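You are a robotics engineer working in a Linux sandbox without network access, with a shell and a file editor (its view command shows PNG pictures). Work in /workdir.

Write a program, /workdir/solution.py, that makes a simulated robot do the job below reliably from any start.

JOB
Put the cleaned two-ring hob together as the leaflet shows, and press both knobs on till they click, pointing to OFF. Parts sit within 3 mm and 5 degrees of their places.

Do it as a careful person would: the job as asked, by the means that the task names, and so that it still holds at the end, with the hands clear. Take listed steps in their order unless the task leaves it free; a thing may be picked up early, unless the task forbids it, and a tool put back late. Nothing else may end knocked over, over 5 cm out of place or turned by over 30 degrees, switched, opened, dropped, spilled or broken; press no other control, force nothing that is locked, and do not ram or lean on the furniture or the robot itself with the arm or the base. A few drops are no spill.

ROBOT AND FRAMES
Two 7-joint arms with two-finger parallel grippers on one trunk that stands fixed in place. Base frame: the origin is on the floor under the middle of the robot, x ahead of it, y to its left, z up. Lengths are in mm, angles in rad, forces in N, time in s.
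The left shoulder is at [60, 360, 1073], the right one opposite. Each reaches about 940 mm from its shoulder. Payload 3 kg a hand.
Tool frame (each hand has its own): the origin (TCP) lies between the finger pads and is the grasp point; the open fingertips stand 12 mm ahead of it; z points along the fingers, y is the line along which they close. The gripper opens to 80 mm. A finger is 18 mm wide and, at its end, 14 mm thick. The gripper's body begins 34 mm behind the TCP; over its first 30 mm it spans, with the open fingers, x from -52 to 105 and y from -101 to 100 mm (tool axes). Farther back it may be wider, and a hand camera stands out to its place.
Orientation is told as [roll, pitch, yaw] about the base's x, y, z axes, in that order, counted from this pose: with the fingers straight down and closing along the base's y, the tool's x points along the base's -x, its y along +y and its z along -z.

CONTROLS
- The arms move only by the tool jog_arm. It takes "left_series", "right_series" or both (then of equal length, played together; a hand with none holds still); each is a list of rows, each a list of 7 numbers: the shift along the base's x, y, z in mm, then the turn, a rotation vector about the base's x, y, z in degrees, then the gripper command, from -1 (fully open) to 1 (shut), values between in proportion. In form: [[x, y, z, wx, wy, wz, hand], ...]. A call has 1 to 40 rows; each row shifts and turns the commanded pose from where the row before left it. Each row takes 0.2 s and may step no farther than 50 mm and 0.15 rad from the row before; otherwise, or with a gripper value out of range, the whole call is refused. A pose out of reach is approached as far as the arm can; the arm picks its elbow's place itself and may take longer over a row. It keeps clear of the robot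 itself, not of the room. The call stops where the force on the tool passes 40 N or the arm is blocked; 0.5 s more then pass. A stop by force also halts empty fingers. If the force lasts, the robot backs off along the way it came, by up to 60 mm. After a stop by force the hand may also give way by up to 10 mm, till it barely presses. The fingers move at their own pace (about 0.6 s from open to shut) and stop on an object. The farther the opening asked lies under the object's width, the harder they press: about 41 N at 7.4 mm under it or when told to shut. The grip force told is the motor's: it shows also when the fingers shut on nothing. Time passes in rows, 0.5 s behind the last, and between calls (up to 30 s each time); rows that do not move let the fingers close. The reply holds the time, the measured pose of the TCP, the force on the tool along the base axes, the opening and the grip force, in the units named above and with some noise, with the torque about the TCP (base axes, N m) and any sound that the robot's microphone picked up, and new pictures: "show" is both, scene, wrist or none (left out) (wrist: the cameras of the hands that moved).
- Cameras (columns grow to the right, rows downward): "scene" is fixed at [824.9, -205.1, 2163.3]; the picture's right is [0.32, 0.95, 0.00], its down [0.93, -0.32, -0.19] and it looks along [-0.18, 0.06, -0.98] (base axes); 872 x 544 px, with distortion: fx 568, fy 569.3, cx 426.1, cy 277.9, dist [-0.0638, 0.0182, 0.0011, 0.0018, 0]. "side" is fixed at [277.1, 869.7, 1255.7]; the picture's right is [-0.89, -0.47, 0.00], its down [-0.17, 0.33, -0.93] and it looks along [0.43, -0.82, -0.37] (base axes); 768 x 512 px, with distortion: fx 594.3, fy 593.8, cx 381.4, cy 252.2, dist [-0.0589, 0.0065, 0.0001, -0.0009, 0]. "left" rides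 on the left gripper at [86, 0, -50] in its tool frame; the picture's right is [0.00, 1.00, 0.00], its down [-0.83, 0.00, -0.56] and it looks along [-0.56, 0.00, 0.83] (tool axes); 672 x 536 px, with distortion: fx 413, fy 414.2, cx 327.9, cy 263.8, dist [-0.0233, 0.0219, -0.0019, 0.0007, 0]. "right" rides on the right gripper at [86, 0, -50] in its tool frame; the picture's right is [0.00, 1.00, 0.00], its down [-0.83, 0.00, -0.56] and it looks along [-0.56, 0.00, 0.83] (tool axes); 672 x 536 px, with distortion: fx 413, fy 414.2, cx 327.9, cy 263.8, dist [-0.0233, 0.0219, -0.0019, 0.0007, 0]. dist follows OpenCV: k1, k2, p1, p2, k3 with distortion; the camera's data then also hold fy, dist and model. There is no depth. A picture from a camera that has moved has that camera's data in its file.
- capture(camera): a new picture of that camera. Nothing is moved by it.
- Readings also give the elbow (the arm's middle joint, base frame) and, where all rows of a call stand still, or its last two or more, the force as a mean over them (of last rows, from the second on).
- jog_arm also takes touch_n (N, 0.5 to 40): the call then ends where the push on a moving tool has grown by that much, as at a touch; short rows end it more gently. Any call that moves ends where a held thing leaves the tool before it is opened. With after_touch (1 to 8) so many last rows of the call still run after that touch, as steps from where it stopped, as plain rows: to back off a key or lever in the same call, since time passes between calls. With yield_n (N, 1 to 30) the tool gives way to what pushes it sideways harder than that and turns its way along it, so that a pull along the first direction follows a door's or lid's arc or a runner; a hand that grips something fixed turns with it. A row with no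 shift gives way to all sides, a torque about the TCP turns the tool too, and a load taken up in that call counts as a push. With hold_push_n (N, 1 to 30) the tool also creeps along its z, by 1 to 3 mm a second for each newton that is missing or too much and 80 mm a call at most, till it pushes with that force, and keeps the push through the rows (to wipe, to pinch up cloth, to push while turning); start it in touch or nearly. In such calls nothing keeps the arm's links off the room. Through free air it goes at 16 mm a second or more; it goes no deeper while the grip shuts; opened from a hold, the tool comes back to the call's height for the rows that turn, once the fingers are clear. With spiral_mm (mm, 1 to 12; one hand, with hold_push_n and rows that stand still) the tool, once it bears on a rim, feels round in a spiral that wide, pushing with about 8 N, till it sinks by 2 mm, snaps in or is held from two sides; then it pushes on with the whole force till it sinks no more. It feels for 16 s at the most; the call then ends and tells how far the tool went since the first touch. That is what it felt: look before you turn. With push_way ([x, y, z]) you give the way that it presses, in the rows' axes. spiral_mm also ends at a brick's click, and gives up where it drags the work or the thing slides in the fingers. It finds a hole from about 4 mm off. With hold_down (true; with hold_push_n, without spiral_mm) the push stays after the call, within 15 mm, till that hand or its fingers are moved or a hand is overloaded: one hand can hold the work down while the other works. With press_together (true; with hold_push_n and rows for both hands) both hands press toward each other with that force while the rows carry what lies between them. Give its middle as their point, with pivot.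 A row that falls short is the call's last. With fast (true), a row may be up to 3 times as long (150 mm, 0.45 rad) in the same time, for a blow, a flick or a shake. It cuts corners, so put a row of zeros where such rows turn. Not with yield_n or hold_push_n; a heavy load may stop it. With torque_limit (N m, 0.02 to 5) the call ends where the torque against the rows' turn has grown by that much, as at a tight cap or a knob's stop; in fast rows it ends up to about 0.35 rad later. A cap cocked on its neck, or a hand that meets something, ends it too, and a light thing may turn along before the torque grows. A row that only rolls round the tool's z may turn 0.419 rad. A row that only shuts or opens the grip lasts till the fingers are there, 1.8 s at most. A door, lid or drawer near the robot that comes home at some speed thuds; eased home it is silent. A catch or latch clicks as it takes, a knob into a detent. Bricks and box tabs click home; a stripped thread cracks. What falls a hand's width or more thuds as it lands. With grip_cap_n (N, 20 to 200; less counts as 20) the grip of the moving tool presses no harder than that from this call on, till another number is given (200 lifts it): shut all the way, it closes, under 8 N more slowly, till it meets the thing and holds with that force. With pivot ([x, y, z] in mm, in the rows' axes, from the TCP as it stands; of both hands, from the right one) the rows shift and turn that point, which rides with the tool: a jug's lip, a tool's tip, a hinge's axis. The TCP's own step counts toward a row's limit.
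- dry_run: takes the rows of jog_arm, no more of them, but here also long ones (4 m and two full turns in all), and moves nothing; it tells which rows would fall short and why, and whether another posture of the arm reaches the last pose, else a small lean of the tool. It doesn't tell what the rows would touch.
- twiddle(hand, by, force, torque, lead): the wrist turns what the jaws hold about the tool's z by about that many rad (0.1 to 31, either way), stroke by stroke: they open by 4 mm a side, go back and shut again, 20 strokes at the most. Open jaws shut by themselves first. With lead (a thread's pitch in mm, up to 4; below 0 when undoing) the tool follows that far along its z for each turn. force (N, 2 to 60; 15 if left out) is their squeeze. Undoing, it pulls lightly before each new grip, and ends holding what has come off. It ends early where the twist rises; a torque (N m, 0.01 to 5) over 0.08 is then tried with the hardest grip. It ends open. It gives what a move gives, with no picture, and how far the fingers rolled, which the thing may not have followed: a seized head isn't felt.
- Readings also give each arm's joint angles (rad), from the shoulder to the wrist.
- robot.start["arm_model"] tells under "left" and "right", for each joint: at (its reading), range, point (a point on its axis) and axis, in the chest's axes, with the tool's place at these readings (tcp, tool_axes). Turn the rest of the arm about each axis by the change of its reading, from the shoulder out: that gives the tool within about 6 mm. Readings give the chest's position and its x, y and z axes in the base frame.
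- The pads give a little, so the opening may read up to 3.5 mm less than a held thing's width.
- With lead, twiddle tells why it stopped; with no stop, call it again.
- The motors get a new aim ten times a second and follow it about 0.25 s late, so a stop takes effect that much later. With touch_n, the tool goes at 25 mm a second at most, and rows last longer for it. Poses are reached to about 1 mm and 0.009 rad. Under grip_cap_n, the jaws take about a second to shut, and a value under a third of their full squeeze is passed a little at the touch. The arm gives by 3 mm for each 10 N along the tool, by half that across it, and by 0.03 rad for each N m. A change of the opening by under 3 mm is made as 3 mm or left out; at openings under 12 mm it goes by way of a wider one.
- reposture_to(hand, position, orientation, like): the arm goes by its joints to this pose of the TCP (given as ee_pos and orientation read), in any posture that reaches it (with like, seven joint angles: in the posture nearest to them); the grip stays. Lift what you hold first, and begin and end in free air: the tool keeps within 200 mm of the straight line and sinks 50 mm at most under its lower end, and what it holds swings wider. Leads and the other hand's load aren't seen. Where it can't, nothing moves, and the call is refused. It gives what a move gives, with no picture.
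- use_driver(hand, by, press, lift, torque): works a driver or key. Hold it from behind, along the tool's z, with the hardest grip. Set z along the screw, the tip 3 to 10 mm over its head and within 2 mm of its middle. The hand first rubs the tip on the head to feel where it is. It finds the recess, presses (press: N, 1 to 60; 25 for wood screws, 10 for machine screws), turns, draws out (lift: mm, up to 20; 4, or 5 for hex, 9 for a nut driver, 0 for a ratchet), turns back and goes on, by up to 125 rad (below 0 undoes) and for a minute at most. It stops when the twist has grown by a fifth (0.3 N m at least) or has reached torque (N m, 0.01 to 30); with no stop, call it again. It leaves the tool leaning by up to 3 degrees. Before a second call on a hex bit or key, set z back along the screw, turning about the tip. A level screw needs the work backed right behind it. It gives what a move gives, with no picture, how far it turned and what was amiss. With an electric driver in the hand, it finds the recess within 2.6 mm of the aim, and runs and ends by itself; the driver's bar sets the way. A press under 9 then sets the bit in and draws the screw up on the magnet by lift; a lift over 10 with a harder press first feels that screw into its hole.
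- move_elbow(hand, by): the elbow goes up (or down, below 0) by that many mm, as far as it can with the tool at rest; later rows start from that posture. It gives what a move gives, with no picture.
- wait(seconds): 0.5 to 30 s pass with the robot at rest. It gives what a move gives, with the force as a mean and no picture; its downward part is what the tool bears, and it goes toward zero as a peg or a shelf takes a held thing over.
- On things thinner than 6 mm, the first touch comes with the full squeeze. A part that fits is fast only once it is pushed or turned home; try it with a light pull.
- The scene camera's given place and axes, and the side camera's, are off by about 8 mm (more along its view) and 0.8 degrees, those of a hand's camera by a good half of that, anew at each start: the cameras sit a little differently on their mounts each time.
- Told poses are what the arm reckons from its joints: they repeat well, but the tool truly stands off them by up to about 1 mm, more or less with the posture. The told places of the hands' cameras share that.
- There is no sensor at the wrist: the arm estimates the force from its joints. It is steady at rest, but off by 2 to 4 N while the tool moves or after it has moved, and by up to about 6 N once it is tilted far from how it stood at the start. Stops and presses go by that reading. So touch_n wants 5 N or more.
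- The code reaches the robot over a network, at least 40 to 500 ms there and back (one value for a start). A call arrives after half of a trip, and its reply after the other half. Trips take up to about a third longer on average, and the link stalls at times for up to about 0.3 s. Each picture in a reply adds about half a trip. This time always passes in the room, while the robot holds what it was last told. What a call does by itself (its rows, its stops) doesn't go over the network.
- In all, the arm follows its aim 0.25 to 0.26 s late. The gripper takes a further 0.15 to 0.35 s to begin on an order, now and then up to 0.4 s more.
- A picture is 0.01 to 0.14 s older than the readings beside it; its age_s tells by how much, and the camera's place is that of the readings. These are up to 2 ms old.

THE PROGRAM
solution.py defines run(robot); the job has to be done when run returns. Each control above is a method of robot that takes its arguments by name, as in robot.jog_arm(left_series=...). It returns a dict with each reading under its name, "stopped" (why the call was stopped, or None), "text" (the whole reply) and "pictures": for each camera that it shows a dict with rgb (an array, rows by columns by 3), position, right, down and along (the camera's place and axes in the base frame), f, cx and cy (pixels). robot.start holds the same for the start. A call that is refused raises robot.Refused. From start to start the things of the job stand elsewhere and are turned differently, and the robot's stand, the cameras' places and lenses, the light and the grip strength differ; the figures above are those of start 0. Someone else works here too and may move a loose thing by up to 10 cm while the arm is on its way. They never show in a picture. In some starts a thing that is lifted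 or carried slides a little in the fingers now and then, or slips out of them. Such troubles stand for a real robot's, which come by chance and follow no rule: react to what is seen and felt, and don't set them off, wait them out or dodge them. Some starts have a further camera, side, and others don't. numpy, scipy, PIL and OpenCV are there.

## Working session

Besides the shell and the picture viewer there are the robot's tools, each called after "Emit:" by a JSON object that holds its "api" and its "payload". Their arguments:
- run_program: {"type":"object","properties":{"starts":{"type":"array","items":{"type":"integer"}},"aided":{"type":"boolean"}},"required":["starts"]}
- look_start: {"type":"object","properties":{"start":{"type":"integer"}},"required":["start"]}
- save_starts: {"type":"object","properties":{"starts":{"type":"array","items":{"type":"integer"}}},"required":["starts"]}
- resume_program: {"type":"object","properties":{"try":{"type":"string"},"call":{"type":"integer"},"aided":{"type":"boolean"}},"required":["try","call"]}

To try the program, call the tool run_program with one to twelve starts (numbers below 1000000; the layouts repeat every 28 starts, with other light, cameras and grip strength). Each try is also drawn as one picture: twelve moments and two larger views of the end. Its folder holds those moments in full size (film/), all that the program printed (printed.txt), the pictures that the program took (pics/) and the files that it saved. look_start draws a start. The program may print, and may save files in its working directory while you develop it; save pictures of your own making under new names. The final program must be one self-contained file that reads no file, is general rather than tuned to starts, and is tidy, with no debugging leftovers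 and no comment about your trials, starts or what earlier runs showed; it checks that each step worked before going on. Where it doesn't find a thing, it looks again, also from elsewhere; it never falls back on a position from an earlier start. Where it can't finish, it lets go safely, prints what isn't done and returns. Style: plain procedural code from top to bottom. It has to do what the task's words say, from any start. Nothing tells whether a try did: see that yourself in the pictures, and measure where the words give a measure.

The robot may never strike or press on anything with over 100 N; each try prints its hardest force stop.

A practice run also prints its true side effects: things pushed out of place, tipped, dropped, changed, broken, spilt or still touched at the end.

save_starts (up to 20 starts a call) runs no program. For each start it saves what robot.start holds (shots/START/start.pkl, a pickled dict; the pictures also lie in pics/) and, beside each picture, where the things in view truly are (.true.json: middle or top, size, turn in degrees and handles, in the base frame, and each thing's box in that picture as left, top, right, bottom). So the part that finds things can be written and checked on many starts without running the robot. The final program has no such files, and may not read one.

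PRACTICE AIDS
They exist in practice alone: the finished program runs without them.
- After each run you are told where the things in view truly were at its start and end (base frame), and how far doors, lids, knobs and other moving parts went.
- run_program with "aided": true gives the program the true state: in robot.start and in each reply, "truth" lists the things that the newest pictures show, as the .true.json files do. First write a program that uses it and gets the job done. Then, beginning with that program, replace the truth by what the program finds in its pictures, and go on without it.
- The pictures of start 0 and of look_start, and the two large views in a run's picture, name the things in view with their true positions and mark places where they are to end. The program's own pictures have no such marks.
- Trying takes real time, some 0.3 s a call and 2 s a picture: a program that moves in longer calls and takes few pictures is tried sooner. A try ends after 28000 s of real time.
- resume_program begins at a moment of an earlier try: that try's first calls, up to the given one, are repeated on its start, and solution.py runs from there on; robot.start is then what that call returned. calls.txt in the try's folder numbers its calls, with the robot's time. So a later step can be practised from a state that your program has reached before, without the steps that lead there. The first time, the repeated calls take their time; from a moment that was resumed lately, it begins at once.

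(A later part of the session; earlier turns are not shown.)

Emit:
{"api": "run_program", "payload": {"starts": [314159,2001,2002,2003,2004,2005,2006,2007,2008,2009,2010,2011]}}

```text
start 314159: the program ran to its end; ended at 676 s after 336 calls; force stops 0; side effects: none; picture: runs/045_start314159/film.png
truly, at the start (base frame, mm): large drip pan middle [845.0, 309.0, 832.0], turned -88.0 degrees; large burner head middle [698.0, -765.0, 833.0], turned 66.0 degrees; large flame ring middle [738.0, 471.0, 832.0], turned 108.0 degrees; large burner cap middle [893.0, 510.0, 830.0], turned -162.0 degrees; large pan support middle [648.0, 298.0, 861.0], turned -88.0 degrees; small drip pan middle [860.0, -444.0, 832.0], turned 88.0 degrees; small burner head middle [628.0, 507.0, 836.0], turned -54.0 degrees; small flame ring middle [743.0, -612.0, 832.0], turned 13.0 degrees; small burner cap middle [609.0, -600.0, 830.0], turned -88.0 degrees; small pan support middle [644.0, -450.0, 856.0], turned -90.0 degrees; wok ring middle [861.0, -615.0, 835.0], turned 0.0 degrees; two-ring hob knob middle [876.0, 431.0, 837.0], turned -27.0 degrees; two-ring hob knob middle [677.0, -632.0, 837.0], turned 107.0 degrees; leaflet middle [898.0, -80.0, 1090.0], turned -90.0 degrees; two-ring hob middle [701.0, -90.0, 875.0], turned -90.0 degrees; drying mat middle [742.0, 371.0, 821.0], turned -88.0 degrees
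truly, at the end (base frame, mm): large drip pan middle [730.0, 50.0, 907.0], turned -147.0 degrees; large burner head middle [725.0, 50.0, 917.0], turned -90.0 degrees; large flame ring middle [729.0, 49.0, 931.0], turned 93.0 degrees; large burner cap middle [729.0, 49.0, 942.0], turned -162.0 degrees; large pan support middle [729.0, 50.0, 936.0], turned -90.0 degrees; small drip pan middle [729.0, -215.0, 907.0], turned 133.0 degrees; small burner head middle [724.0, -215.0, 917.0], turned -90.0 degrees; small flame ring middle [729.0, -215.0, 931.0], turned 13.0 degrees; small burner cap middle [729.0, -215.0, 942.0], turned -55.0 degrees; small pan support middle [729.0, -215.0, 931.0], turned -90.0 degrees; wok ring middle [729.0, 51.0, 976.0], turned 90.0 degrees; two-ring hob knob middle [601.0, -40.0, 915.0], turned -90.0 degrees; two-ring hob knob middle [601.0, -120.0, 915.0], turned -90.0 degrees; drying mat middle [742.0, 371.0, 821.0], turned -88.0 degrees; drying mat middle [750.0, -535.0, 821.0], turned -90.0 degrees
truly, parts that move: top left dish cupboard drawer slides from 0 (shut) to 308 (open) mm: 0 at the start, 0 to 0 on the way, 0 at the end; top right dish cupboard drawer slides from 0 (shut) to 308 (open) mm: 0 at the start, 0 to 0 on the way, 0 at the end
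small burner cap: the small burner cap has slipped out of the hand
The hob is put together.

start 2001: the program ran to its end; ended at 812 s after 352 calls; force stops 0; side effects: none; picture: runs/045_start2001/film.png
truly, at the start (base frame, mm): large drip pan middle [851.0, 305.0, 832.0], turned -90.0 degrees; large burner head middle [613.0, -787.0, 833.0], turned 7.0 degrees; large flame ring middle [691.0, 455.0, 832.0], turned -90.0 degrees; large burner cap middle [786.0, 455.0, 830.0], turned -90.0 degrees; large pan support middle [654.0, 300.0, 861.0], turned -90.0 degrees; small drip pan middle [831.0, -455.0, 832.0], turned -90.0 degrees; small burner head middle [562.0, 493.0, 836.0], turned -180.0 degrees; small flame ring middle [705.0, -615.0, 832.0], turned 81.0 degrees; small burner cap middle [723.0, -695.0, 830.0], turned -49.0 degrees; small pan support middle [644.0, -450.0, 856.0], turned -90.0 degrees; wok ring middle [849.0, -704.0, 835.0], turned 11.0 degrees; two-ring hob knob middle [618.0, 479.0, 837.0], turned -179.0 degrees; two-ring hob knob middle [572.0, -706.0, 837.0], turned -160.0 degrees; leaflet middle [898.0, -80.0, 1090.0], turned -90.0 degrees; drying mat middle [750.0, 370.0, 821.0], turned -90.0 degrees; two-ring hob middle [701.0, -90.0, 875.0], turned -90.0 degrees
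truly, at the end (base frame, mm): large drip pan middle [730.0, 49.0, 907.0], turned -149.0 degrees; large burner head middle [724.0, 51.0, 917.0], turned -89.0 degrees; large flame ring middle [729.0, 50.0, 931.0], turned -118.0 degrees; large burner cap middle [729.0, 50.0, 942.0], turned -90.0 degrees; large pan support middle [729.0, 50.0, 936.0], turned 180.0 degrees; small drip pan middle [729.0, -216.0, 907.0], turned -73.0 degrees; small burner head middle [725.0, -215.0, 917.0], turned -90.0 degrees; small flame ring middle [730.0, -215.0, 931.0], turned 96.0 degrees; small burner cap middle [729.0, -216.0, 942.0], turned -49.0 degrees; small pan support middle [729.0, -215.0, 931.0], turned 0.0 degrees; wok ring middle [729.0, 51.0, 976.0], turned 11.0 degrees; two-ring hob knob middle [601.0, -40.0, 915.0], turned -90.0 degrees; two-ring hob knob middle [601.0, -120.0, 915.0], turned -90.0 degrees; drying mat middle [750.0, 370.0, 821.0], turned -90.0 degrees; drying mat middle [750.0, -535.0, 821.0], turned -90.0 degrees
truly, parts that move: top left dish cupboard drawer slides from 0 (shut) to 308 (open) mm: 0 at the start, 0 to 0 on the way, 0 at the end; top right dish cupboard drawer slides from 0 (shut) to 308 (open) mm: 0 at the start, 0 to 0 on the way, 0 at the end; right dish cupboard door turns from 0 (shut) to 108 (open) degrees: 0 at the start, 0 to 0 on the way, 0 at the end; left dish cupboard door turns from 0 (shut) to 108 (open) degrees: 0 at the start, 0 to 0 on the way, 0 at the end
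large flame ring: the large flame ring has slipped out of the hand
small pan support: the small pan support has slipped out of the hand
The hob is put together.

start 2002: the program ran to its end; ended at 702 s after 292 calls; force stops 0; side effects: none; picture: runs/045_start2002/film.png
truly, at the start (base frame, mm): large drip pan middle [851.0, 305.0, 832.0], turned -90.0 degrees; large burner head middle [757.0, -764.0, 833.0], turned 172.0 degrees; large flame ring middle [691.0, 455.0, 832.0], turned -90.0 degrees; large burner cap middle [797.0, 443.0, 830.0], turned 171.0 degrees; large pan support middle [654.0, 300.0, 861.0], turned -90.0 degrees; small drip pan middle [831.0, -455.0, 832.0], turned -90.0 degrees; small burner head middle [597.0, 447.0, 836.0], turned -50.0 degrees; small flame ring middle [649.0, -691.0, 832.0], turned 179.0 degrees; small burner cap middle [563.0, -614.0, 830.0], turned -126.0 degrees; small pan support middle [644.0, -450.0, 856.0], turned -90.0 degrees; wok ring middle [848.0, -629.0, 835.0], turned -89.0 degrees; two-ring hob knob middle [841.0, 529.0, 837.0], turned 58.0 degrees; two-ring hob knob middle [563.0, -702.0, 837.0], turned 121.0 degrees; two-ring hob middle [701.0, -90.0, 875.0], turned -90.0 degrees; drying mat middle [750.0, 370.0, 821.0], turned -90.0 degrees; leaflet middle [898.0, -80.0, 1090.0], turned -90.0 degrees
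truly, at the end (base frame, mm): large drip pan middle [729.0, 50.0, 907.0], turned -150.0 degrees; large burner head middle [725.0, 50.0, 917.0], turned -91.0 degrees; large flame ring middle [729.0, 50.0, 931.0], turned -60.0 degrees; large burner cap middle [729.0, 50.0, 942.0], turned 171.0 degrees; large pan support middle [730.0, 50.0, 936.0], turned 180.0 degrees; small drip pan middle [729.0, -215.0, 907.0], turned -45.0 degrees; small burner head middle [725.0, -215.0, 917.0], turned -90.0 degrees; small flame ring middle [730.0, -215.0, 931.0], turned 179.0 degrees; small burner cap middle [730.0, -215.0, 942.0], turned -141.0 degrees; small pan support middle [729.0, -215.0, 931.0], turned -90.0 degrees; wok ring middle [729.0, 50.0, 976.0], turned -14.0 degrees; two-ring hob knob middle [601.0, -40.0, 915.0], turned -90.0 degrees; two-ring hob knob middle [601.0, -120.0, 915.0], turned -90.0 degrees; drying mat middle [750.0, 370.0, 821.0], turned -90.0 degrees; drying mat middle [751.0, -534.0, 821.0], turned -90.0 degrees
truly, parts that move: top left dish cupboard drawer slides from 0 (shut) to 308 (open) mm: 0 at the start, 0 to 0 on the way, 0 at the end; top right dish cupboard drawer slides from 0 (shut) to 308 (open) mm: 0 at the start, 0 to 0 on the way, 0 at the end; left dish cupboard door turns from 0 (shut) to 108 (open) degrees: 0 at the start, 0 to 0 on the way, 0 at the end
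The hob is put together.

start 2003: the program ran to its end; ended at 650 s after 306 calls; force stops 0; side effects: none; picture: runs/045_start2003/film.png
truly, at the start (base frame, mm): large drip pan middle [848.0, 312.0, 832.0], turned -91.0 degrees; large burner head middle [594.0, -608.0, 836.0], turned -51.0 degrees; large flame ring middle [685.0, 502.0, 832.0], turned -136.0 degrees; large burner cap middle [782.0, 522.0, 830.0], turned 117.0 degrees; large pan support middle [634.0, 296.0, 861.0], turned 177.0 degrees; small drip pan middle [829.0, -468.0, 832.0], turned -91.0 degrees; small burner head middle [572.0, 520.0, 836.0], turned -75.0 degrees; small flame ring middle [849.0, -580.0, 832.0], turned 99.0 degrees; small burner cap middle [703.0, -747.0, 827.0], turned 1.0 degrees; small pan support middle [642.0, -460.0, 856.0], turned -91.0 degrees; wok ring middle [855.0, -693.0, 835.0], turned -6.0 degrees; two-ring hob knob middle [831.0, 434.0, 837.0], turned 1.0 degrees; two-ring hob knob middle [745.0, -577.0, 837.0], turned 123.0 degrees; leaflet middle [898.0, -80.0, 1090.0], turned -90.0 degrees; two-ring hob middle [701.0, -90.0, 875.0], turned -90.0 degrees
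truly, at the end (base frame, mm): large drip pan middle [730.0, 49.0, 907.0], turned -137.0 degrees; large burner head middle [724.0, 50.0, 917.0], turned -90.0 degrees; large flame ring middle [730.0, 49.0, 931.0], turned -137.0 degrees; large burner cap middle [729.0, 50.0, 942.0], turned 101.0 degrees; large pan support middle [729.0, 50.0, 936.0], turned 90.0 degrees; small drip pan middle [729.0, -215.0, 907.0], turned -74.0 degrees; small burner head middle [724.0, -215.0, 917.0], turned -90.0 degrees; small flame ring middle [729.0, -215.0, 931.0], turned 144.0 degrees; small burner cap middle [730.0, -215.0, 942.0], turned 1.0 degrees; small pan support middle [729.0, -216.0, 931.0], turned 180.0 degrees; wok ring middle [730.0, 50.0, 976.0], turned 8.0 degrees; two-ring hob knob middle [601.0, -40.0, 915.0], turned -90.0 degrees; two-ring hob knob middle [601.0, -120.0, 915.0], turned -90.0 degrees; drying mat middle [749.0, 378.0, 821.0], turned -91.0 degrees; drying mat middle [747.0, -547.0, 821.0], turned -91.0 degrees
truly, parts that move: top left dish cupboard drawer slides from 0 (shut) to 308 (open) mm: 0 at the start, 0 to 0 on the way, 0 at the end; top right dish cupboard drawer slides from 0 (shut) to 308 (open) mm: 0 at the start, 0 to 0 on the way, 0 at the end; left dish cupboard door turns from 0 (shut) to 108 (open) degrees: 0 at the start, 0 to 0 on the way, 0 at the end
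The hob is put together.

start 2004: the program ran to its end; ended at 706 s after 321 calls; force stops 0; side effects: none; picture: runs/045_start2004/film.png
truly, at the start (base frame, mm): large drip pan middle [851.0, 305.0, 832.0], turned -90.0 degrees; large burner head middle [674.0, -805.0, 833.0], turned 157.0 degrees; large flame ring middle [670.0, 487.0, 832.0], turned 61.0 degrees; large burner cap middle [782.0, 497.0, 830.0], turned 8.0 degrees; large pan support middle [654.0, 300.0, 861.0], turned -90.0 degrees; small drip pan middle [827.0, -481.0, 832.0], turned 25.0 degrees; small burner head middle [580.0, 489.0, 836.0], turned -38.0 degrees; small flame ring middle [640.0, -596.0, 832.0], turned 59.0 degrees; small burner cap middle [580.0, -736.0, 827.0], turned -5.0 degrees; small pan support middle [644.0, -450.0, 856.0], turned -90.0 degrees; wok ring middle [861.0, -687.0, 835.0], turned 124.0 degrees; two-ring hob knob middle [869.0, 503.0, 837.0], turned 11.0 degrees; two-ring hob knob middle [568.0, -576.0, 837.0], turned 8.0 degrees; drying mat middle [750.0, 370.0, 821.0], turned -90.0 degrees; two-ring hob middle [701.0, -90.0, 875.0], turned -90.0 degrees; leaflet middle [898.0, -80.0, 1090.0], turned -90.0 degrees
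truly, at the end (base frame, mm): large drip pan middle [729.0, 50.0, 907.0], turned -150.0 degrees; large burner head middle [724.0, 51.0, 917.0], turned -90.0 degrees; large flame ring middle [730.0, 50.0, 931.0], turned 61.0 degrees; large burner cap middle [730.0, 50.0, 942.0], turned 8.0 degrees; large pan support middle [729.0, 51.0, 936.0], turned 0.0 degrees; small drip pan middle [730.0, -214.0, 907.0], turned 86.0 degrees; small burner head middle [725.0, -215.0, 917.0], turned -90.0 degrees; small flame ring middle [730.0, -216.0, 931.0], turned -1.0 degrees; small burner cap middle [730.0, -215.0, 942.0], turned -6.0 degrees; small pan support middle [730.0, -215.0, 931.0], turned 0.0 degrees; wok ring middle [730.0, 50.0, 976.0], turned 124.0 degrees; two-ring hob knob middle [601.0, -40.0, 915.0], turned -90.0 degrees; two-ring hob knob middle [601.0, -120.0, 915.0], turned -91.0 degrees; drying mat middle [751.0, 369.0, 821.0], turned -90.0 degrees; drying mat middle [751.0, -535.0, 821.0], turned -90.0 degrees
truly, parts that move: top left dish cupboard drawer slides from 0 (shut) to 308 (open) mm: 0 at the start, 0 to 0 on the way, 0 at the end; top right dish cupboard drawer slides from 0 (shut) to 308 (open) mm: 0 at the start, 0 to 0 on the way, 0 at the end; right dish cupboard door turns from 0 (shut) to 108 (open) degrees: 0 at the start, 0 to 0 on the way, 0 at the end; left dish cupboard door turns from 0 (shut) to 108 (open) degrees: 0 at the start, 0 to 0 on the way, 0 at the end
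The hob is put together.

start 2005: the program ran to its end; ended at 698 s after 325 calls; force stops 0; side effects: none; picture: runs/045_start2005/film.png
truly, at the start (base frame, mm): large drip pan middle [841.0, 304.0, 832.0], turned -89.0 degrees; large burner head middle [706.0, -754.0, 833.0], turned 88.0 degrees; large flame ring middle [660.0, 490.0, 832.0], turned -40.0 degrees; large burner cap middle [781.0, 503.0, 830.0], turned -79.0 degrees; large pan support middle [644.0, 295.0, 861.0], turned -89.0 degrees; small drip pan middle [853.0, -467.0, 832.0], turned 174.0 degrees; small burner head middle [555.0, 473.0, 836.0], turned 133.0 degrees; small flame ring middle [684.0, -614.0, 832.0], turned -1.0 degrees; small burner cap middle [595.0, -746.0, 827.0], turned -38.0 degrees; small pan support middle [644.0, -450.0, 856.0], turned -90.0 degrees; wok ring middle [833.0, -713.0, 835.0], turned 175.0 degrees; two-ring hob knob middle [864.0, 481.0, 837.0], turned 168.0 degrees; two-ring hob knob middle [558.0, -648.0, 837.0], turned 122.0 degrees; leaflet middle [898.0, -80.0, 1090.0], turned -90.0 degrees; two-ring hob middle [701.0, -90.0, 875.0], turned -90.0 degrees; drying mat middle [739.0, 367.0, 821.0], turned -89.0 degrees
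truly, at the end (base frame, mm): large drip pan middle [728.0, 50.0, 907.0], turned -120.0 degrees; large burner head middle [725.0, 49.0, 917.0], turned -89.0 degrees; large flame ring middle [729.0, 50.0, 931.0], turned -40.0 degrees; large burner cap middle [729.0, 51.0, 942.0], turned -79.0 degrees; large pan support middle [729.0, 50.0, 936.0], turned 0.0 degrees; small drip pan middle [729.0, -216.0, 907.0], turned -157.0 degrees; small burner head middle [724.0, -215.0, 917.0], turned -89.0 degrees; small flame ring middle [730.0, -215.0, 931.0], turned -16.0 degrees; small burner cap middle [730.0, -214.0, 942.0], turned -38.0 degrees; small pan support middle [729.0, -215.0, 931.0], turned -90.0 degrees; wok ring middle [729.0, 50.0, 976.0], turned -171.0 degrees; two-ring hob knob middle [601.0, -40.0, 915.0], turned -90.0 degrees; two-ring hob knob middle [601.0, -120.0, 915.0], turned -90.0 degrees; drying mat middle [739.0, 367.0, 821.0], turned -89.0 degrees; drying mat middle [751.0, -534.0, 821.0], turned -90.0 degrees
truly, parts that move: top left dish cupboard drawer slides from 0 (shut) to 308 (open) mm: 0 at the start, 0 to 0 on the way, 0 at the end; top right dish cupboard drawer slides from 0 (shut) to 308 (open) mm: 0 at the start, 0 to 0 on the way, 0 at the end; left dish cupboard door turns from 0 (shut) to 108 (open) degrees: 0 at the start, 0 to 0 on the way, 0 at the end; right dish cupboard door turns from 0 (shut) to 108 (open) degrees: 0 at the start, 0 to 0 on the way, 0 at the end
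large drip pan: the large drip pan has slipped out of the hand
The hob is put together.

start 2006: the program ran to its end; ended at 727 s after 301 calls; force stops 0; side effects: none; picture: runs/045_start2006/film.png
truly, at the start (base frame, mm): large drip pan middle [851.0, 305.0, 832.0], turned -90.0 degrees; large burner head middle [589.0, -790.0, 833.0], turned 100.0 degrees; large flame ring middle [694.0, 499.0, 832.0], turned -54.0 degrees; large burner cap middle [838.0, 519.0, 830.0], turned 87.0 degrees; large pan support middle [654.0, 300.0, 861.0], turned -90.0 degrees; small drip pan middle [831.0, -455.0, 832.0], turned -90.0 degrees; small burner head middle [569.0, 477.0, 836.0], turned -172.0 degrees; small flame ring middle [703.0, -685.0, 832.0], turned 144.0 degrees; small burner cap middle [694.0, -772.0, 827.0], turned 5.0 degrees; small pan support middle [644.0, -450.0, 856.0], turned -90.0 degrees; wok ring middle [831.0, -615.0, 835.0], turned 88.0 degrees; two-ring hob knob middle [823.0, 446.0, 837.0], turned -123.0 degrees; two-ring hob knob middle [670.0, -613.0, 837.0], turned 78.0 degrees; drying mat middle [750.0, 370.0, 821.0], turned -90.0 degrees; two-ring hob middle [701.0, -90.0, 875.0], turned -90.0 degrees; leaflet middle [898.0, -80.0, 1090.0], turned -90.0 degrees
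truly, at the end (base frame, mm): large drip pan middle [730.0, 50.0, 907.0], turned -150.0 degrees; large burner head middle [724.0, 51.0, 917.0], turned -91.0 degrees; large flame ring middle [729.0, 50.0, 931.0], turned -54.0 degrees; large burner cap middle [729.0, 50.0, 942.0], turned 72.0 degrees; large pan support middle [730.0, 50.0, 936.0], turned 0.0 degrees; small drip pan middle [730.0, -215.0, 907.0], turned -45.0 degrees; small burner head middle [725.0, -216.0, 917.0], turned -90.0 degrees; small flame ring middle [730.0, -215.0, 931.0], turned 144.0 degrees; small burner cap middle [730.0, -215.0, 942.0], turned 5.0 degrees; small pan support middle [730.0, -215.0, 931.0], turned 0.0 degrees; wok ring middle [731.0, 50.0, 976.0], turned 163.0 degrees; two-ring hob knob middle [601.0, -40.0, 915.0], turned -90.0 degrees; two-ring hob knob middle [601.0, -120.0, 915.0], turned -90.0 degrees; drying mat middle [751.0, 370.0, 821.0], turned -90.0 degrees; drying mat middle [751.0, -535.0, 821.0], turned -90.0 degrees
truly, parts that move: top left dish cupboard drawer slides from 0 (shut) to 308 (open) mm: 0 at the start, 0 to 0 on the way, 0 at the end; top right dish cupboard drawer slides from 0 (shut) to 308 (open) mm: 0 at the start, 0 to 0 on the way, 0 at the end; right dish cupboard door turns from 0 (shut) to 108 (open) degrees: 0 at the start, 0 to 0 on the way, 0 at the end; left dish cupboard door turns from 0 (shut) to 108 (open) degrees: 0 at the start, 0 to 0 on the way, 0 at the end
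The hob is put together.

start 2007: the program ran to its end; ended at 626 s after 291 calls; force stops 0; side effects: none; picture: runs/045_start2007/film.png
truly, at the start (base frame, mm): large drip pan middle [851.0, 205.0, 832.0], turned -90.0 degrees; large burner head middle [597.0, -698.0, 836.0], turned -50.0 degrees; large flame ring middle [691.0, 355.0, 832.0], turned -90.0 degrees; large burner cap middle [783.0, 387.0, 830.0], turned 176.0 degrees; large pan support middle [654.0, 200.0, 861.0], turned -90.0 degrees; small drip pan middle [831.0, -555.0, 832.0], turned -90.0 degrees; small burner head middle [610.0, 371.0, 836.0], turned 7.0 degrees; small flame ring middle [581.0, -791.0, 832.0], turned -20.0 degrees; small burner cap middle [695.0, -683.0, 830.0], turned -92.0 degrees; small pan support middle [660.0, -558.0, 856.0], turned 96.0 degrees; wok ring middle [863.0, -757.0, 835.0], turned 19.0 degrees; two-ring hob knob middle [861.0, 375.0, 837.0], turned 78.0 degrees; two-ring hob knob middle [652.0, -798.0, 837.0], turned 136.0 degrees; two-ring hob middle [701.0, -190.0, 875.0], turned -90.0 degrees; drying mat middle [750.0, 270.0, 821.0], turned -90.0 degrees; leaflet middle [898.0, -180.0, 1090.0], turned -90.0 degrees
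truly, at the end (base frame, mm): large drip pan middle [730.0, -51.0, 907.0], turned -149.0 degrees; large burner head middle [724.0, -51.0, 917.0], turned -90.0 degrees; large flame ring middle [730.0, -50.0, 931.0], turned -60.0 degrees; large burner cap middle [729.0, -50.0, 942.0], turned 176.0 degrees; large pan support middle [729.0, -50.0, 936.0], turned -90.0 degrees; small drip pan middle [730.0, -315.0, 907.0], turned -45.0 degrees; small burner head middle [725.0, -315.0, 917.0], turned -90.0 degrees; small flame ring middle [730.0, -315.0, 931.0], turned -20.0 degrees; small burner cap middle [730.0, -314.0, 942.0], turned 177.0 degrees; small pan support middle [730.0, -314.0, 931.0], turned 180.0 degrees; wok ring middle [730.0, -50.0, 976.0], turned 109.0 degrees; two-ring hob knob middle [601.0, -140.0, 915.0], turned -90.0 degrees; two-ring hob knob middle [601.0, -220.0, 915.0], turned -90.0 degrees; two-ring hob middle [701.0, -190.0, 875.0], turned -90.0 degrees; drying mat middle [750.0, 270.0, 821.0], turned -90.0 degrees; drying mat middle [750.0, -635.0, 821.0], turned -90.0 degrees
truly, parts that move: top left dish cupboard drawer slides from 0 (shut) to 308 (open) mm: 0 at the start, 0 to 0 on the way, 0 at the end; top right dish cupboard drawer slides from 0 (shut) to 308 (open) mm: 0 at the start, 0 to 0 on the way, 0 at the end
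The hob is put together.

start 2008: the program ran to its end; ended at 661 s after 307 calls; force stops 0; side effects: none; picture: runs/045_start2008/film.png
truly, at the start (base frame, mm): large drip pan middle [851.0, 305.0, 832.0], turned -90.0 degrees; large burner head middle [594.0, -589.0, 836.0], turned 10.0 degrees; large flame ring middle [666.0, 478.0, 832.0], turned 112.0 degrees; large burner cap middle [771.0, 491.0, 830.0], turned 168.0 degrees; large pan support middle [654.0, 300.0, 861.0], turned -90.0 degrees; small drip pan middle [825.0, -465.0, 832.0], turned 2.0 degrees; small burner head middle [579.0, 444.0, 836.0], turned 108.0 degrees; small flame ring middle [762.0, -741.0, 829.0], turned 6.0 degrees; small burner cap middle [681.0, -691.0, 830.0], turned -159.0 degrees; small pan support middle [644.0, -450.0, 856.0], turned -90.0 degrees; wok ring middle [861.0, -615.0, 835.0], turned 0.0 degrees; two-ring hob knob middle [873.0, 526.0, 837.0], turned -135.0 degrees; two-ring hob knob middle [604.0, -689.0, 837.0], turned 36.0 degrees; two-ring hob middle [701.0, -90.0, 875.0], turned -90.0 degrees; leaflet middle [898.0, -80.0, 1090.0], turned -90.0 degrees; drying mat middle [750.0, 370.0, 821.0], turned -90.0 degrees
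truly, at the end (base frame, mm): large drip pan middle [729.0, 51.0, 907.0], turned -151.0 degrees; large burner head middle [724.0, 49.0, 917.0], turned -90.0 degrees; large flame ring middle [730.0, 49.0, 931.0], turned 112.0 degrees; large burner cap middle [730.0, 50.0, 942.0], turned 168.0 degrees; large pan support middle [729.0, 51.0, 936.0], turned 180.0 degrees; small drip pan middle [729.0, -215.0, 907.0], turned 48.0 degrees; small burner head middle [724.0, -215.0, 917.0], turned -90.0 degrees; small flame ring middle [730.0, -215.0, 931.0], turned 6.0 degrees; small burner cap middle [729.0, -216.0, 942.0], turned -159.0 degrees; small pan support middle [730.0, -214.0, 931.0], turned 0.0 degrees; wok ring middle [729.0, 50.0, 976.0], turned 30.0 degrees; two-ring hob knob middle [601.0, -40.0, 915.0], turned -90.0 degrees; two-ring hob knob middle [601.0, -120.0, 915.0], turned -90.0 degrees; drying mat middle [750.0, 370.0, 821.0], turned -90.0 degrees; drying mat middle [751.0, -534.0, 821.0], turned -90.0 degrees
truly, parts that move: top left dish cupboard drawer slides from 0 (shut) to 308 (open) mm: 0 at the start, 0 to 0 on the way, 0 at the end; top right dish cupboard drawer slides from 0 (shut) to 308 (open) mm: 0 at the start, 0 to 0 on the way, 0 at the end; left dish cupboard door turns from 0 (shut) to 108 (open) degrees: 0 at the start, 0 to 0 on the way, 0 at the end
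The hob is put together.

start 2009: the program ran to its end; ended at 642 s after 306 calls; force stops 0; side effects: none; picture: runs/045_start2009/film.png
truly, at the start (base frame, mm): large drip pan middle [851.0, 255.0, 832.0], turned -90.0 degrees; large burner head middle [590.0, -748.0, 836.0], turned -105.0 degrees; large flame ring middle [691.0, 405.0, 832.0], turned -90.0 degrees; large burner cap middle [783.0, 387.0, 830.0], turned 178.0 degrees; large pan support middle [614.0, 234.0, 861.0], turned 91.0 degrees; small drip pan middle [831.0, -505.0, 832.0], turned -90.0 degrees; small burner head middle [611.0, 447.0, 836.0], turned -115.0 degrees; small flame ring middle [746.0, -627.0, 832.0], turned -145.0 degrees; small burner cap middle [736.0, -807.0, 827.0], turned -137.0 degrees; small pan support middle [644.0, -500.0, 856.0], turned -90.0 degrees; wok ring middle [860.0, -761.0, 835.0], turned -81.0 degrees; two-ring hob knob middle [900.0, 429.0, 837.0], turned -43.0 degrees; two-ring hob knob middle [747.0, -709.0, 837.0], turned 56.0 degrees; leaflet middle [898.0, -130.0, 1090.0], turned -90.0 degrees; two-ring hob middle [701.0, -140.0, 875.0], turned -90.0 degrees; drying mat middle [750.0, -585.0, 821.0], turned -90.0 degrees
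truly, at the end (base frame, mm): large drip pan middle [729.0, 0.0, 907.0], turned -107.0 degrees; large burner head middle [724.0, 0.0, 917.0], turned -90.0 degrees; large flame ring middle [730.0, 0.0, 931.0], turned -120.0 degrees; large burner cap middle [729.0, 0.0, 942.0], turned 179.0 degrees; large pan support middle [729.0, 0.0, 936.0], turned 90.0 degrees; small drip pan middle [729.0, -265.0, 907.0], turned -45.0 degrees; small burner head middle [724.0, -265.0, 917.0], turned -89.0 degrees; small flame ring middle [730.0, -265.0, 931.0], turned -140.0 degrees; small burner cap middle [729.0, -265.0, 942.0], turned -122.0 degrees; small pan support middle [730.0, -265.0, 931.0], turned -90.0 degrees; wok ring middle [731.0, 0.0, 976.0], turned 8.0 degrees; two-ring hob knob middle [601.0, -90.0, 915.0], turned -90.0 degrees; two-ring hob knob middle [601.0, -170.0, 915.0], turned -91.0 degrees; drying mat middle [750.0, 320.0, 821.0], turned -90.0 degrees; drying mat middle [750.0, -585.0, 821.0], turned -90.0 degrees; two-ring hob middle [701.0, -140.0, 875.0], turned -90.0 degrees
truly, parts that move: top left dish cupboard drawer slides from 0 (shut) to 308 (open) mm: 0 at the start, 0 to 0 on the way, 0 at the end; top right dish cupboard drawer slides from 0 (shut) to 308 (open) mm: 0 at the start, 0 to 0 on the way, 0 at the end
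The hob is put together.

start 2010: the program ran to its end; ended at 702 s after 309 calls; force stops 0; side effects: none; picture: runs/045_start2010/film.png
truly, at the start (base frame, mm): large drip pan middle [851.0, 305.0, 832.0], turned -90.0 degrees; large burner head middle [867.0, -751.0, 833.0], turned -16.0 degrees; large flame ring middle [691.0, 455.0, 832.0], turned -90.0 degrees; large burner cap middle [914.0, 485.0, 830.0], turned 101.0 degrees; large pan support middle [654.0, 300.0, 861.0], turned -90.0 degrees; small drip pan middle [831.0, -455.0, 832.0], turned -90.0 degrees; small burner head middle [578.0, 476.0, 836.0], turned -77.0 degrees; small flame ring middle [555.0, -588.0, 832.0], turned -2.0 degrees; small burner cap middle [728.0, -584.0, 830.0], turned 49.0 degrees; small pan support middle [644.0, -450.0, 856.0], turned -90.0 degrees; wok ring middle [861.0, -615.0, 835.0], turned 0.0 degrees; two-ring hob knob middle [794.0, 524.0, 837.0], turned -158.0 degrees; two-ring hob knob middle [704.0, -793.0, 834.0], turned 143.0 degrees; drying mat middle [750.0, 370.0, 821.0], turned -90.0 degrees; leaflet middle [898.0, -80.0, 1090.0], turned -90.0 degrees; two-ring hob middle [701.0, -90.0, 875.0], turned -90.0 degrees
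truly, at the end (base frame, mm): large drip pan middle [730.0, 49.0, 907.0], turned -149.0 degrees; large burner head middle [725.0, 50.0, 917.0], turned -89.0 degrees; large flame ring middle [729.0, 50.0, 931.0], turned -135.0 degrees; large burner cap middle [729.0, 49.0, 942.0], turned 99.0 degrees; large pan support middle [730.0, 50.0, 936.0], turned -90.0 degrees; small drip pan middle [729.0, -215.0, 907.0], turned -45.0 degrees; small burner head middle [724.0, -216.0, 917.0], turned -90.0 degrees; small flame ring middle [730.0, -215.0, 931.0], turned -2.0 degrees; small burner cap middle [730.0, -214.0, 942.0], turned 64.0 degrees; small pan support middle [729.0, -215.0, 931.0], turned 0.0 degrees; wok ring middle [729.0, 50.0, 976.0], turned 15.0 degrees; two-ring hob knob middle [601.0, -40.0, 915.0], turned -90.0 degrees; two-ring hob knob middle [601.0, -120.0, 915.0], turned -90.0 degrees; drying mat middle [750.0, 370.0, 821.0], turned -90.0 degrees; drying mat middle [750.0, -535.0, 821.0], turned -90.0 degrees
truly, parts that move: top left dish cupboard drawer slides from 0 (shut) to 308 (open) mm: 0 at the start, 0 to 0 on the way, 0 at the end; top right dish cupboard drawer slides from 0 (shut) to 308 (open) mm: 0 at the start, 0 to 0 on the way, 0 at the end; left dish cupboard door turns from 0 (shut) to 108 (open) degrees: 0 at the start, 0 to 0 on the way, 0 at the end; right dish cupboard door turns from 0 (shut) to 108 (open) degrees: 0 at the start, 0 to 0 on the way, 0 at the end
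The hob is put together.

start 2011: the program ran to its end; ended at 693 s after 290 calls; force stops 0; side effects: none; picture: runs/045_start2011/film.png
truly, at the start (base frame, mm): large drip pan middle [854.0, 312.0, 832.0], turned -11.0 degrees; large burner head middle [604.0, -758.0, 833.0], turned -153.0 degrees; large flame ring middle [691.0, 455.0, 832.0], turned -90.0 degrees; large burner cap middle [786.0, 455.0, 830.0], turned -90.0 degrees; large pan support middle [654.0, 300.0, 861.0], turned -90.0 degrees; small drip pan middle [831.0, -455.0, 832.0], turned -90.0 degrees; small burner head middle [617.0, 477.0, 836.0], turned -10.0 degrees; small flame ring middle [559.0, -621.0, 832.0], turned -9.0 degrees; small burner cap middle [691.0, -590.0, 830.0], turned -109.0 degrees; small pan support middle [644.0, -450.0, 856.0], turned -90.0 degrees; wok ring middle [869.0, -646.0, 835.0], turned 21.0 degrees; two-ring hob knob middle [742.0, 520.0, 837.0], turned 161.0 degrees; two-ring hob knob middle [699.0, -766.0, 834.0], turned -22.0 degrees; two-ring hob middle [701.0, -90.0, 875.0], turned -90.0 degrees; leaflet middle [898.0, -80.0, 1090.0], turned -90.0 degrees; drying mat middle [750.0, 370.0, 821.0], turned -90.0 degrees
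truly, at the end (base frame, mm): large drip pan middle [730.0, 50.0, 907.0], turned -69.0 degrees; large burner head middle [724.0, 50.0, 917.0], turned -90.0 degrees; large flame ring middle [730.0, 50.0, 931.0], turned -60.0 degrees; large burner cap middle [730.0, 50.0, 942.0], turned -90.0 degrees; large pan support middle [730.0, 49.0, 936.0], turned -90.0 degrees; small drip pan middle [729.0, -215.0, 907.0], turned -46.0 degrees; small burner head middle [725.0, -215.0, 917.0], turned -90.0 degrees; small flame ring middle [730.0, -215.0, 931.0], turned -9.0 degrees; small burner cap middle [730.0, -214.0, 942.0], turned -79.0 degrees; small pan support middle [729.0, -214.0, 931.0], turned -90.0 degrees; wok ring middle [729.0, 50.0, 976.0], turned 21.0 degrees; two-ring hob knob middle [601.0, -40.0, 915.0], turned -90.0 degrees; two-ring hob knob middle [601.0, -120.0, 915.0], turned -90.0 degrees; drying mat middle [750.0, 370.0, 821.0], turned -90.0 degrees; drying mat middle [750.0, -535.0, 821.0], turned -90.0 degrees
truly, parts that move: top left dish cupboard drawer slides from 0 (shut) to 308 (open) mm: 0 at the start, 0 to 0 on the way, 0 at the end; top right dish cupboard drawer slides from 0 (shut) to 308 (open) mm: 0 at the start, 0 to 0 on the way, 0 at the end; right dish cupboard door turns from 0 (shut) to 108 (open) degrees: 0 at the start, 0 to 0 on the way, 0 at the end; left dish cupboard door turns from 0 (shut) to 108 (open) degrees: 0 at the start, 0 to 0 on the way, 0 at the end
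The hob is put together.
```

View /workdir/runs/045_start2001/film.png

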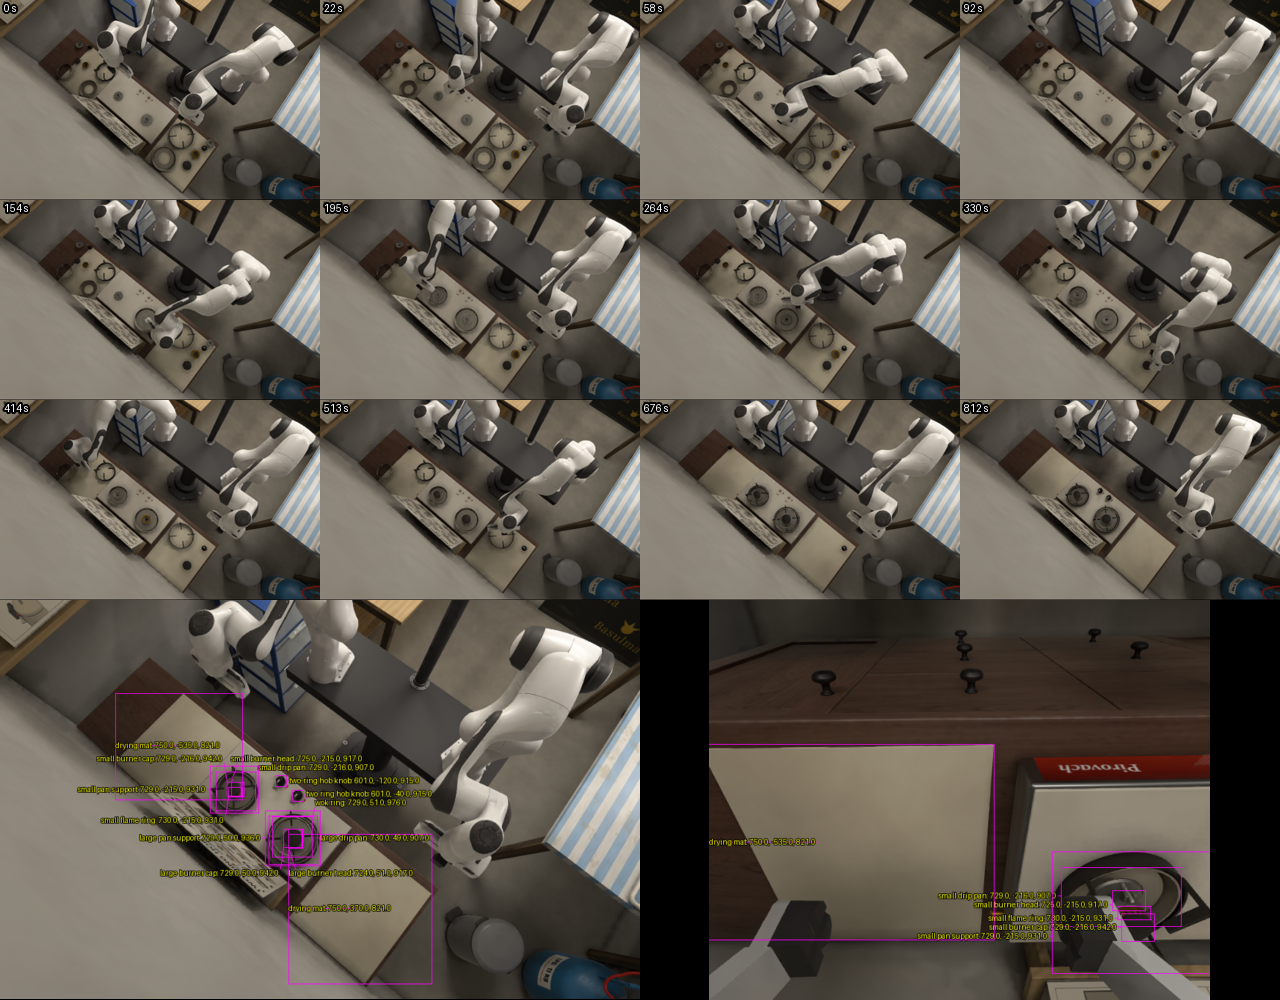

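```bash
cd /workdir && cmp solution.py runs/045_start2011/solution.py && echo "solution.py is the version last run"; grep -n "^import\|^from" solution.py; grep -n "#" solution.py; grep -c slipped runs/045_*/printed.txt
```

```text
solution.py is the version last run
9:from contextlib import suppress
10:from itertools import product
11:from types import SimpleNamespace
13:import cv2
14:import numpy as np
15:from numpy.linalg import inv, norm
16:from scipy.ndimage import maximum_filter1d
17:from scipy.optimize import linear_sum_assignment
18:from scipy.spatial.transform import Rotation
24:# ---------------------------------------------------------------- poses
69:# ---------------------------------------------------------------- shapes
70:# A shape stands on z = 0 and is drawn as it is to sit on the hob, x pointing to the back.
221:# The hob's frame lies on its top, in line with the burners and midway between its sides.
226:COUNTER, WALL, SIDE_WALL, WALL_TOP = -78, 221, -915, 2000  # z, x, y, z
227:SHELF = (-535, 518)  # y and z of the wall shelf's lower edge
230:# ---------------------------------------------------------------- seeing
606:# ---------------------------------------------------------------- planning
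978:# ---------------------------------------------------------------- moving
1106:# ---------------------------------------------------------------- looking
1306:# ---------------------------------------------------------------- the job
runs/045_start2001/printed.txt:2
runs/045_start2002/printed.txt:0
runs/045_start2003/printed.txt:0
runs/045_start2004/printed.txt:0
runs/045_start2005/printed.txt:1
runs/045_start2006/printed.txt:0
runs/045_start2007/printed.txt:0
runs/045_start2008/printed.txt:0
runs/045_start2009/printed.txt:0
runs/045_start2010/printed.txt:0
runs/045_start2011/printed.txt:0
runs/045_start314159/printed.txt:1
```

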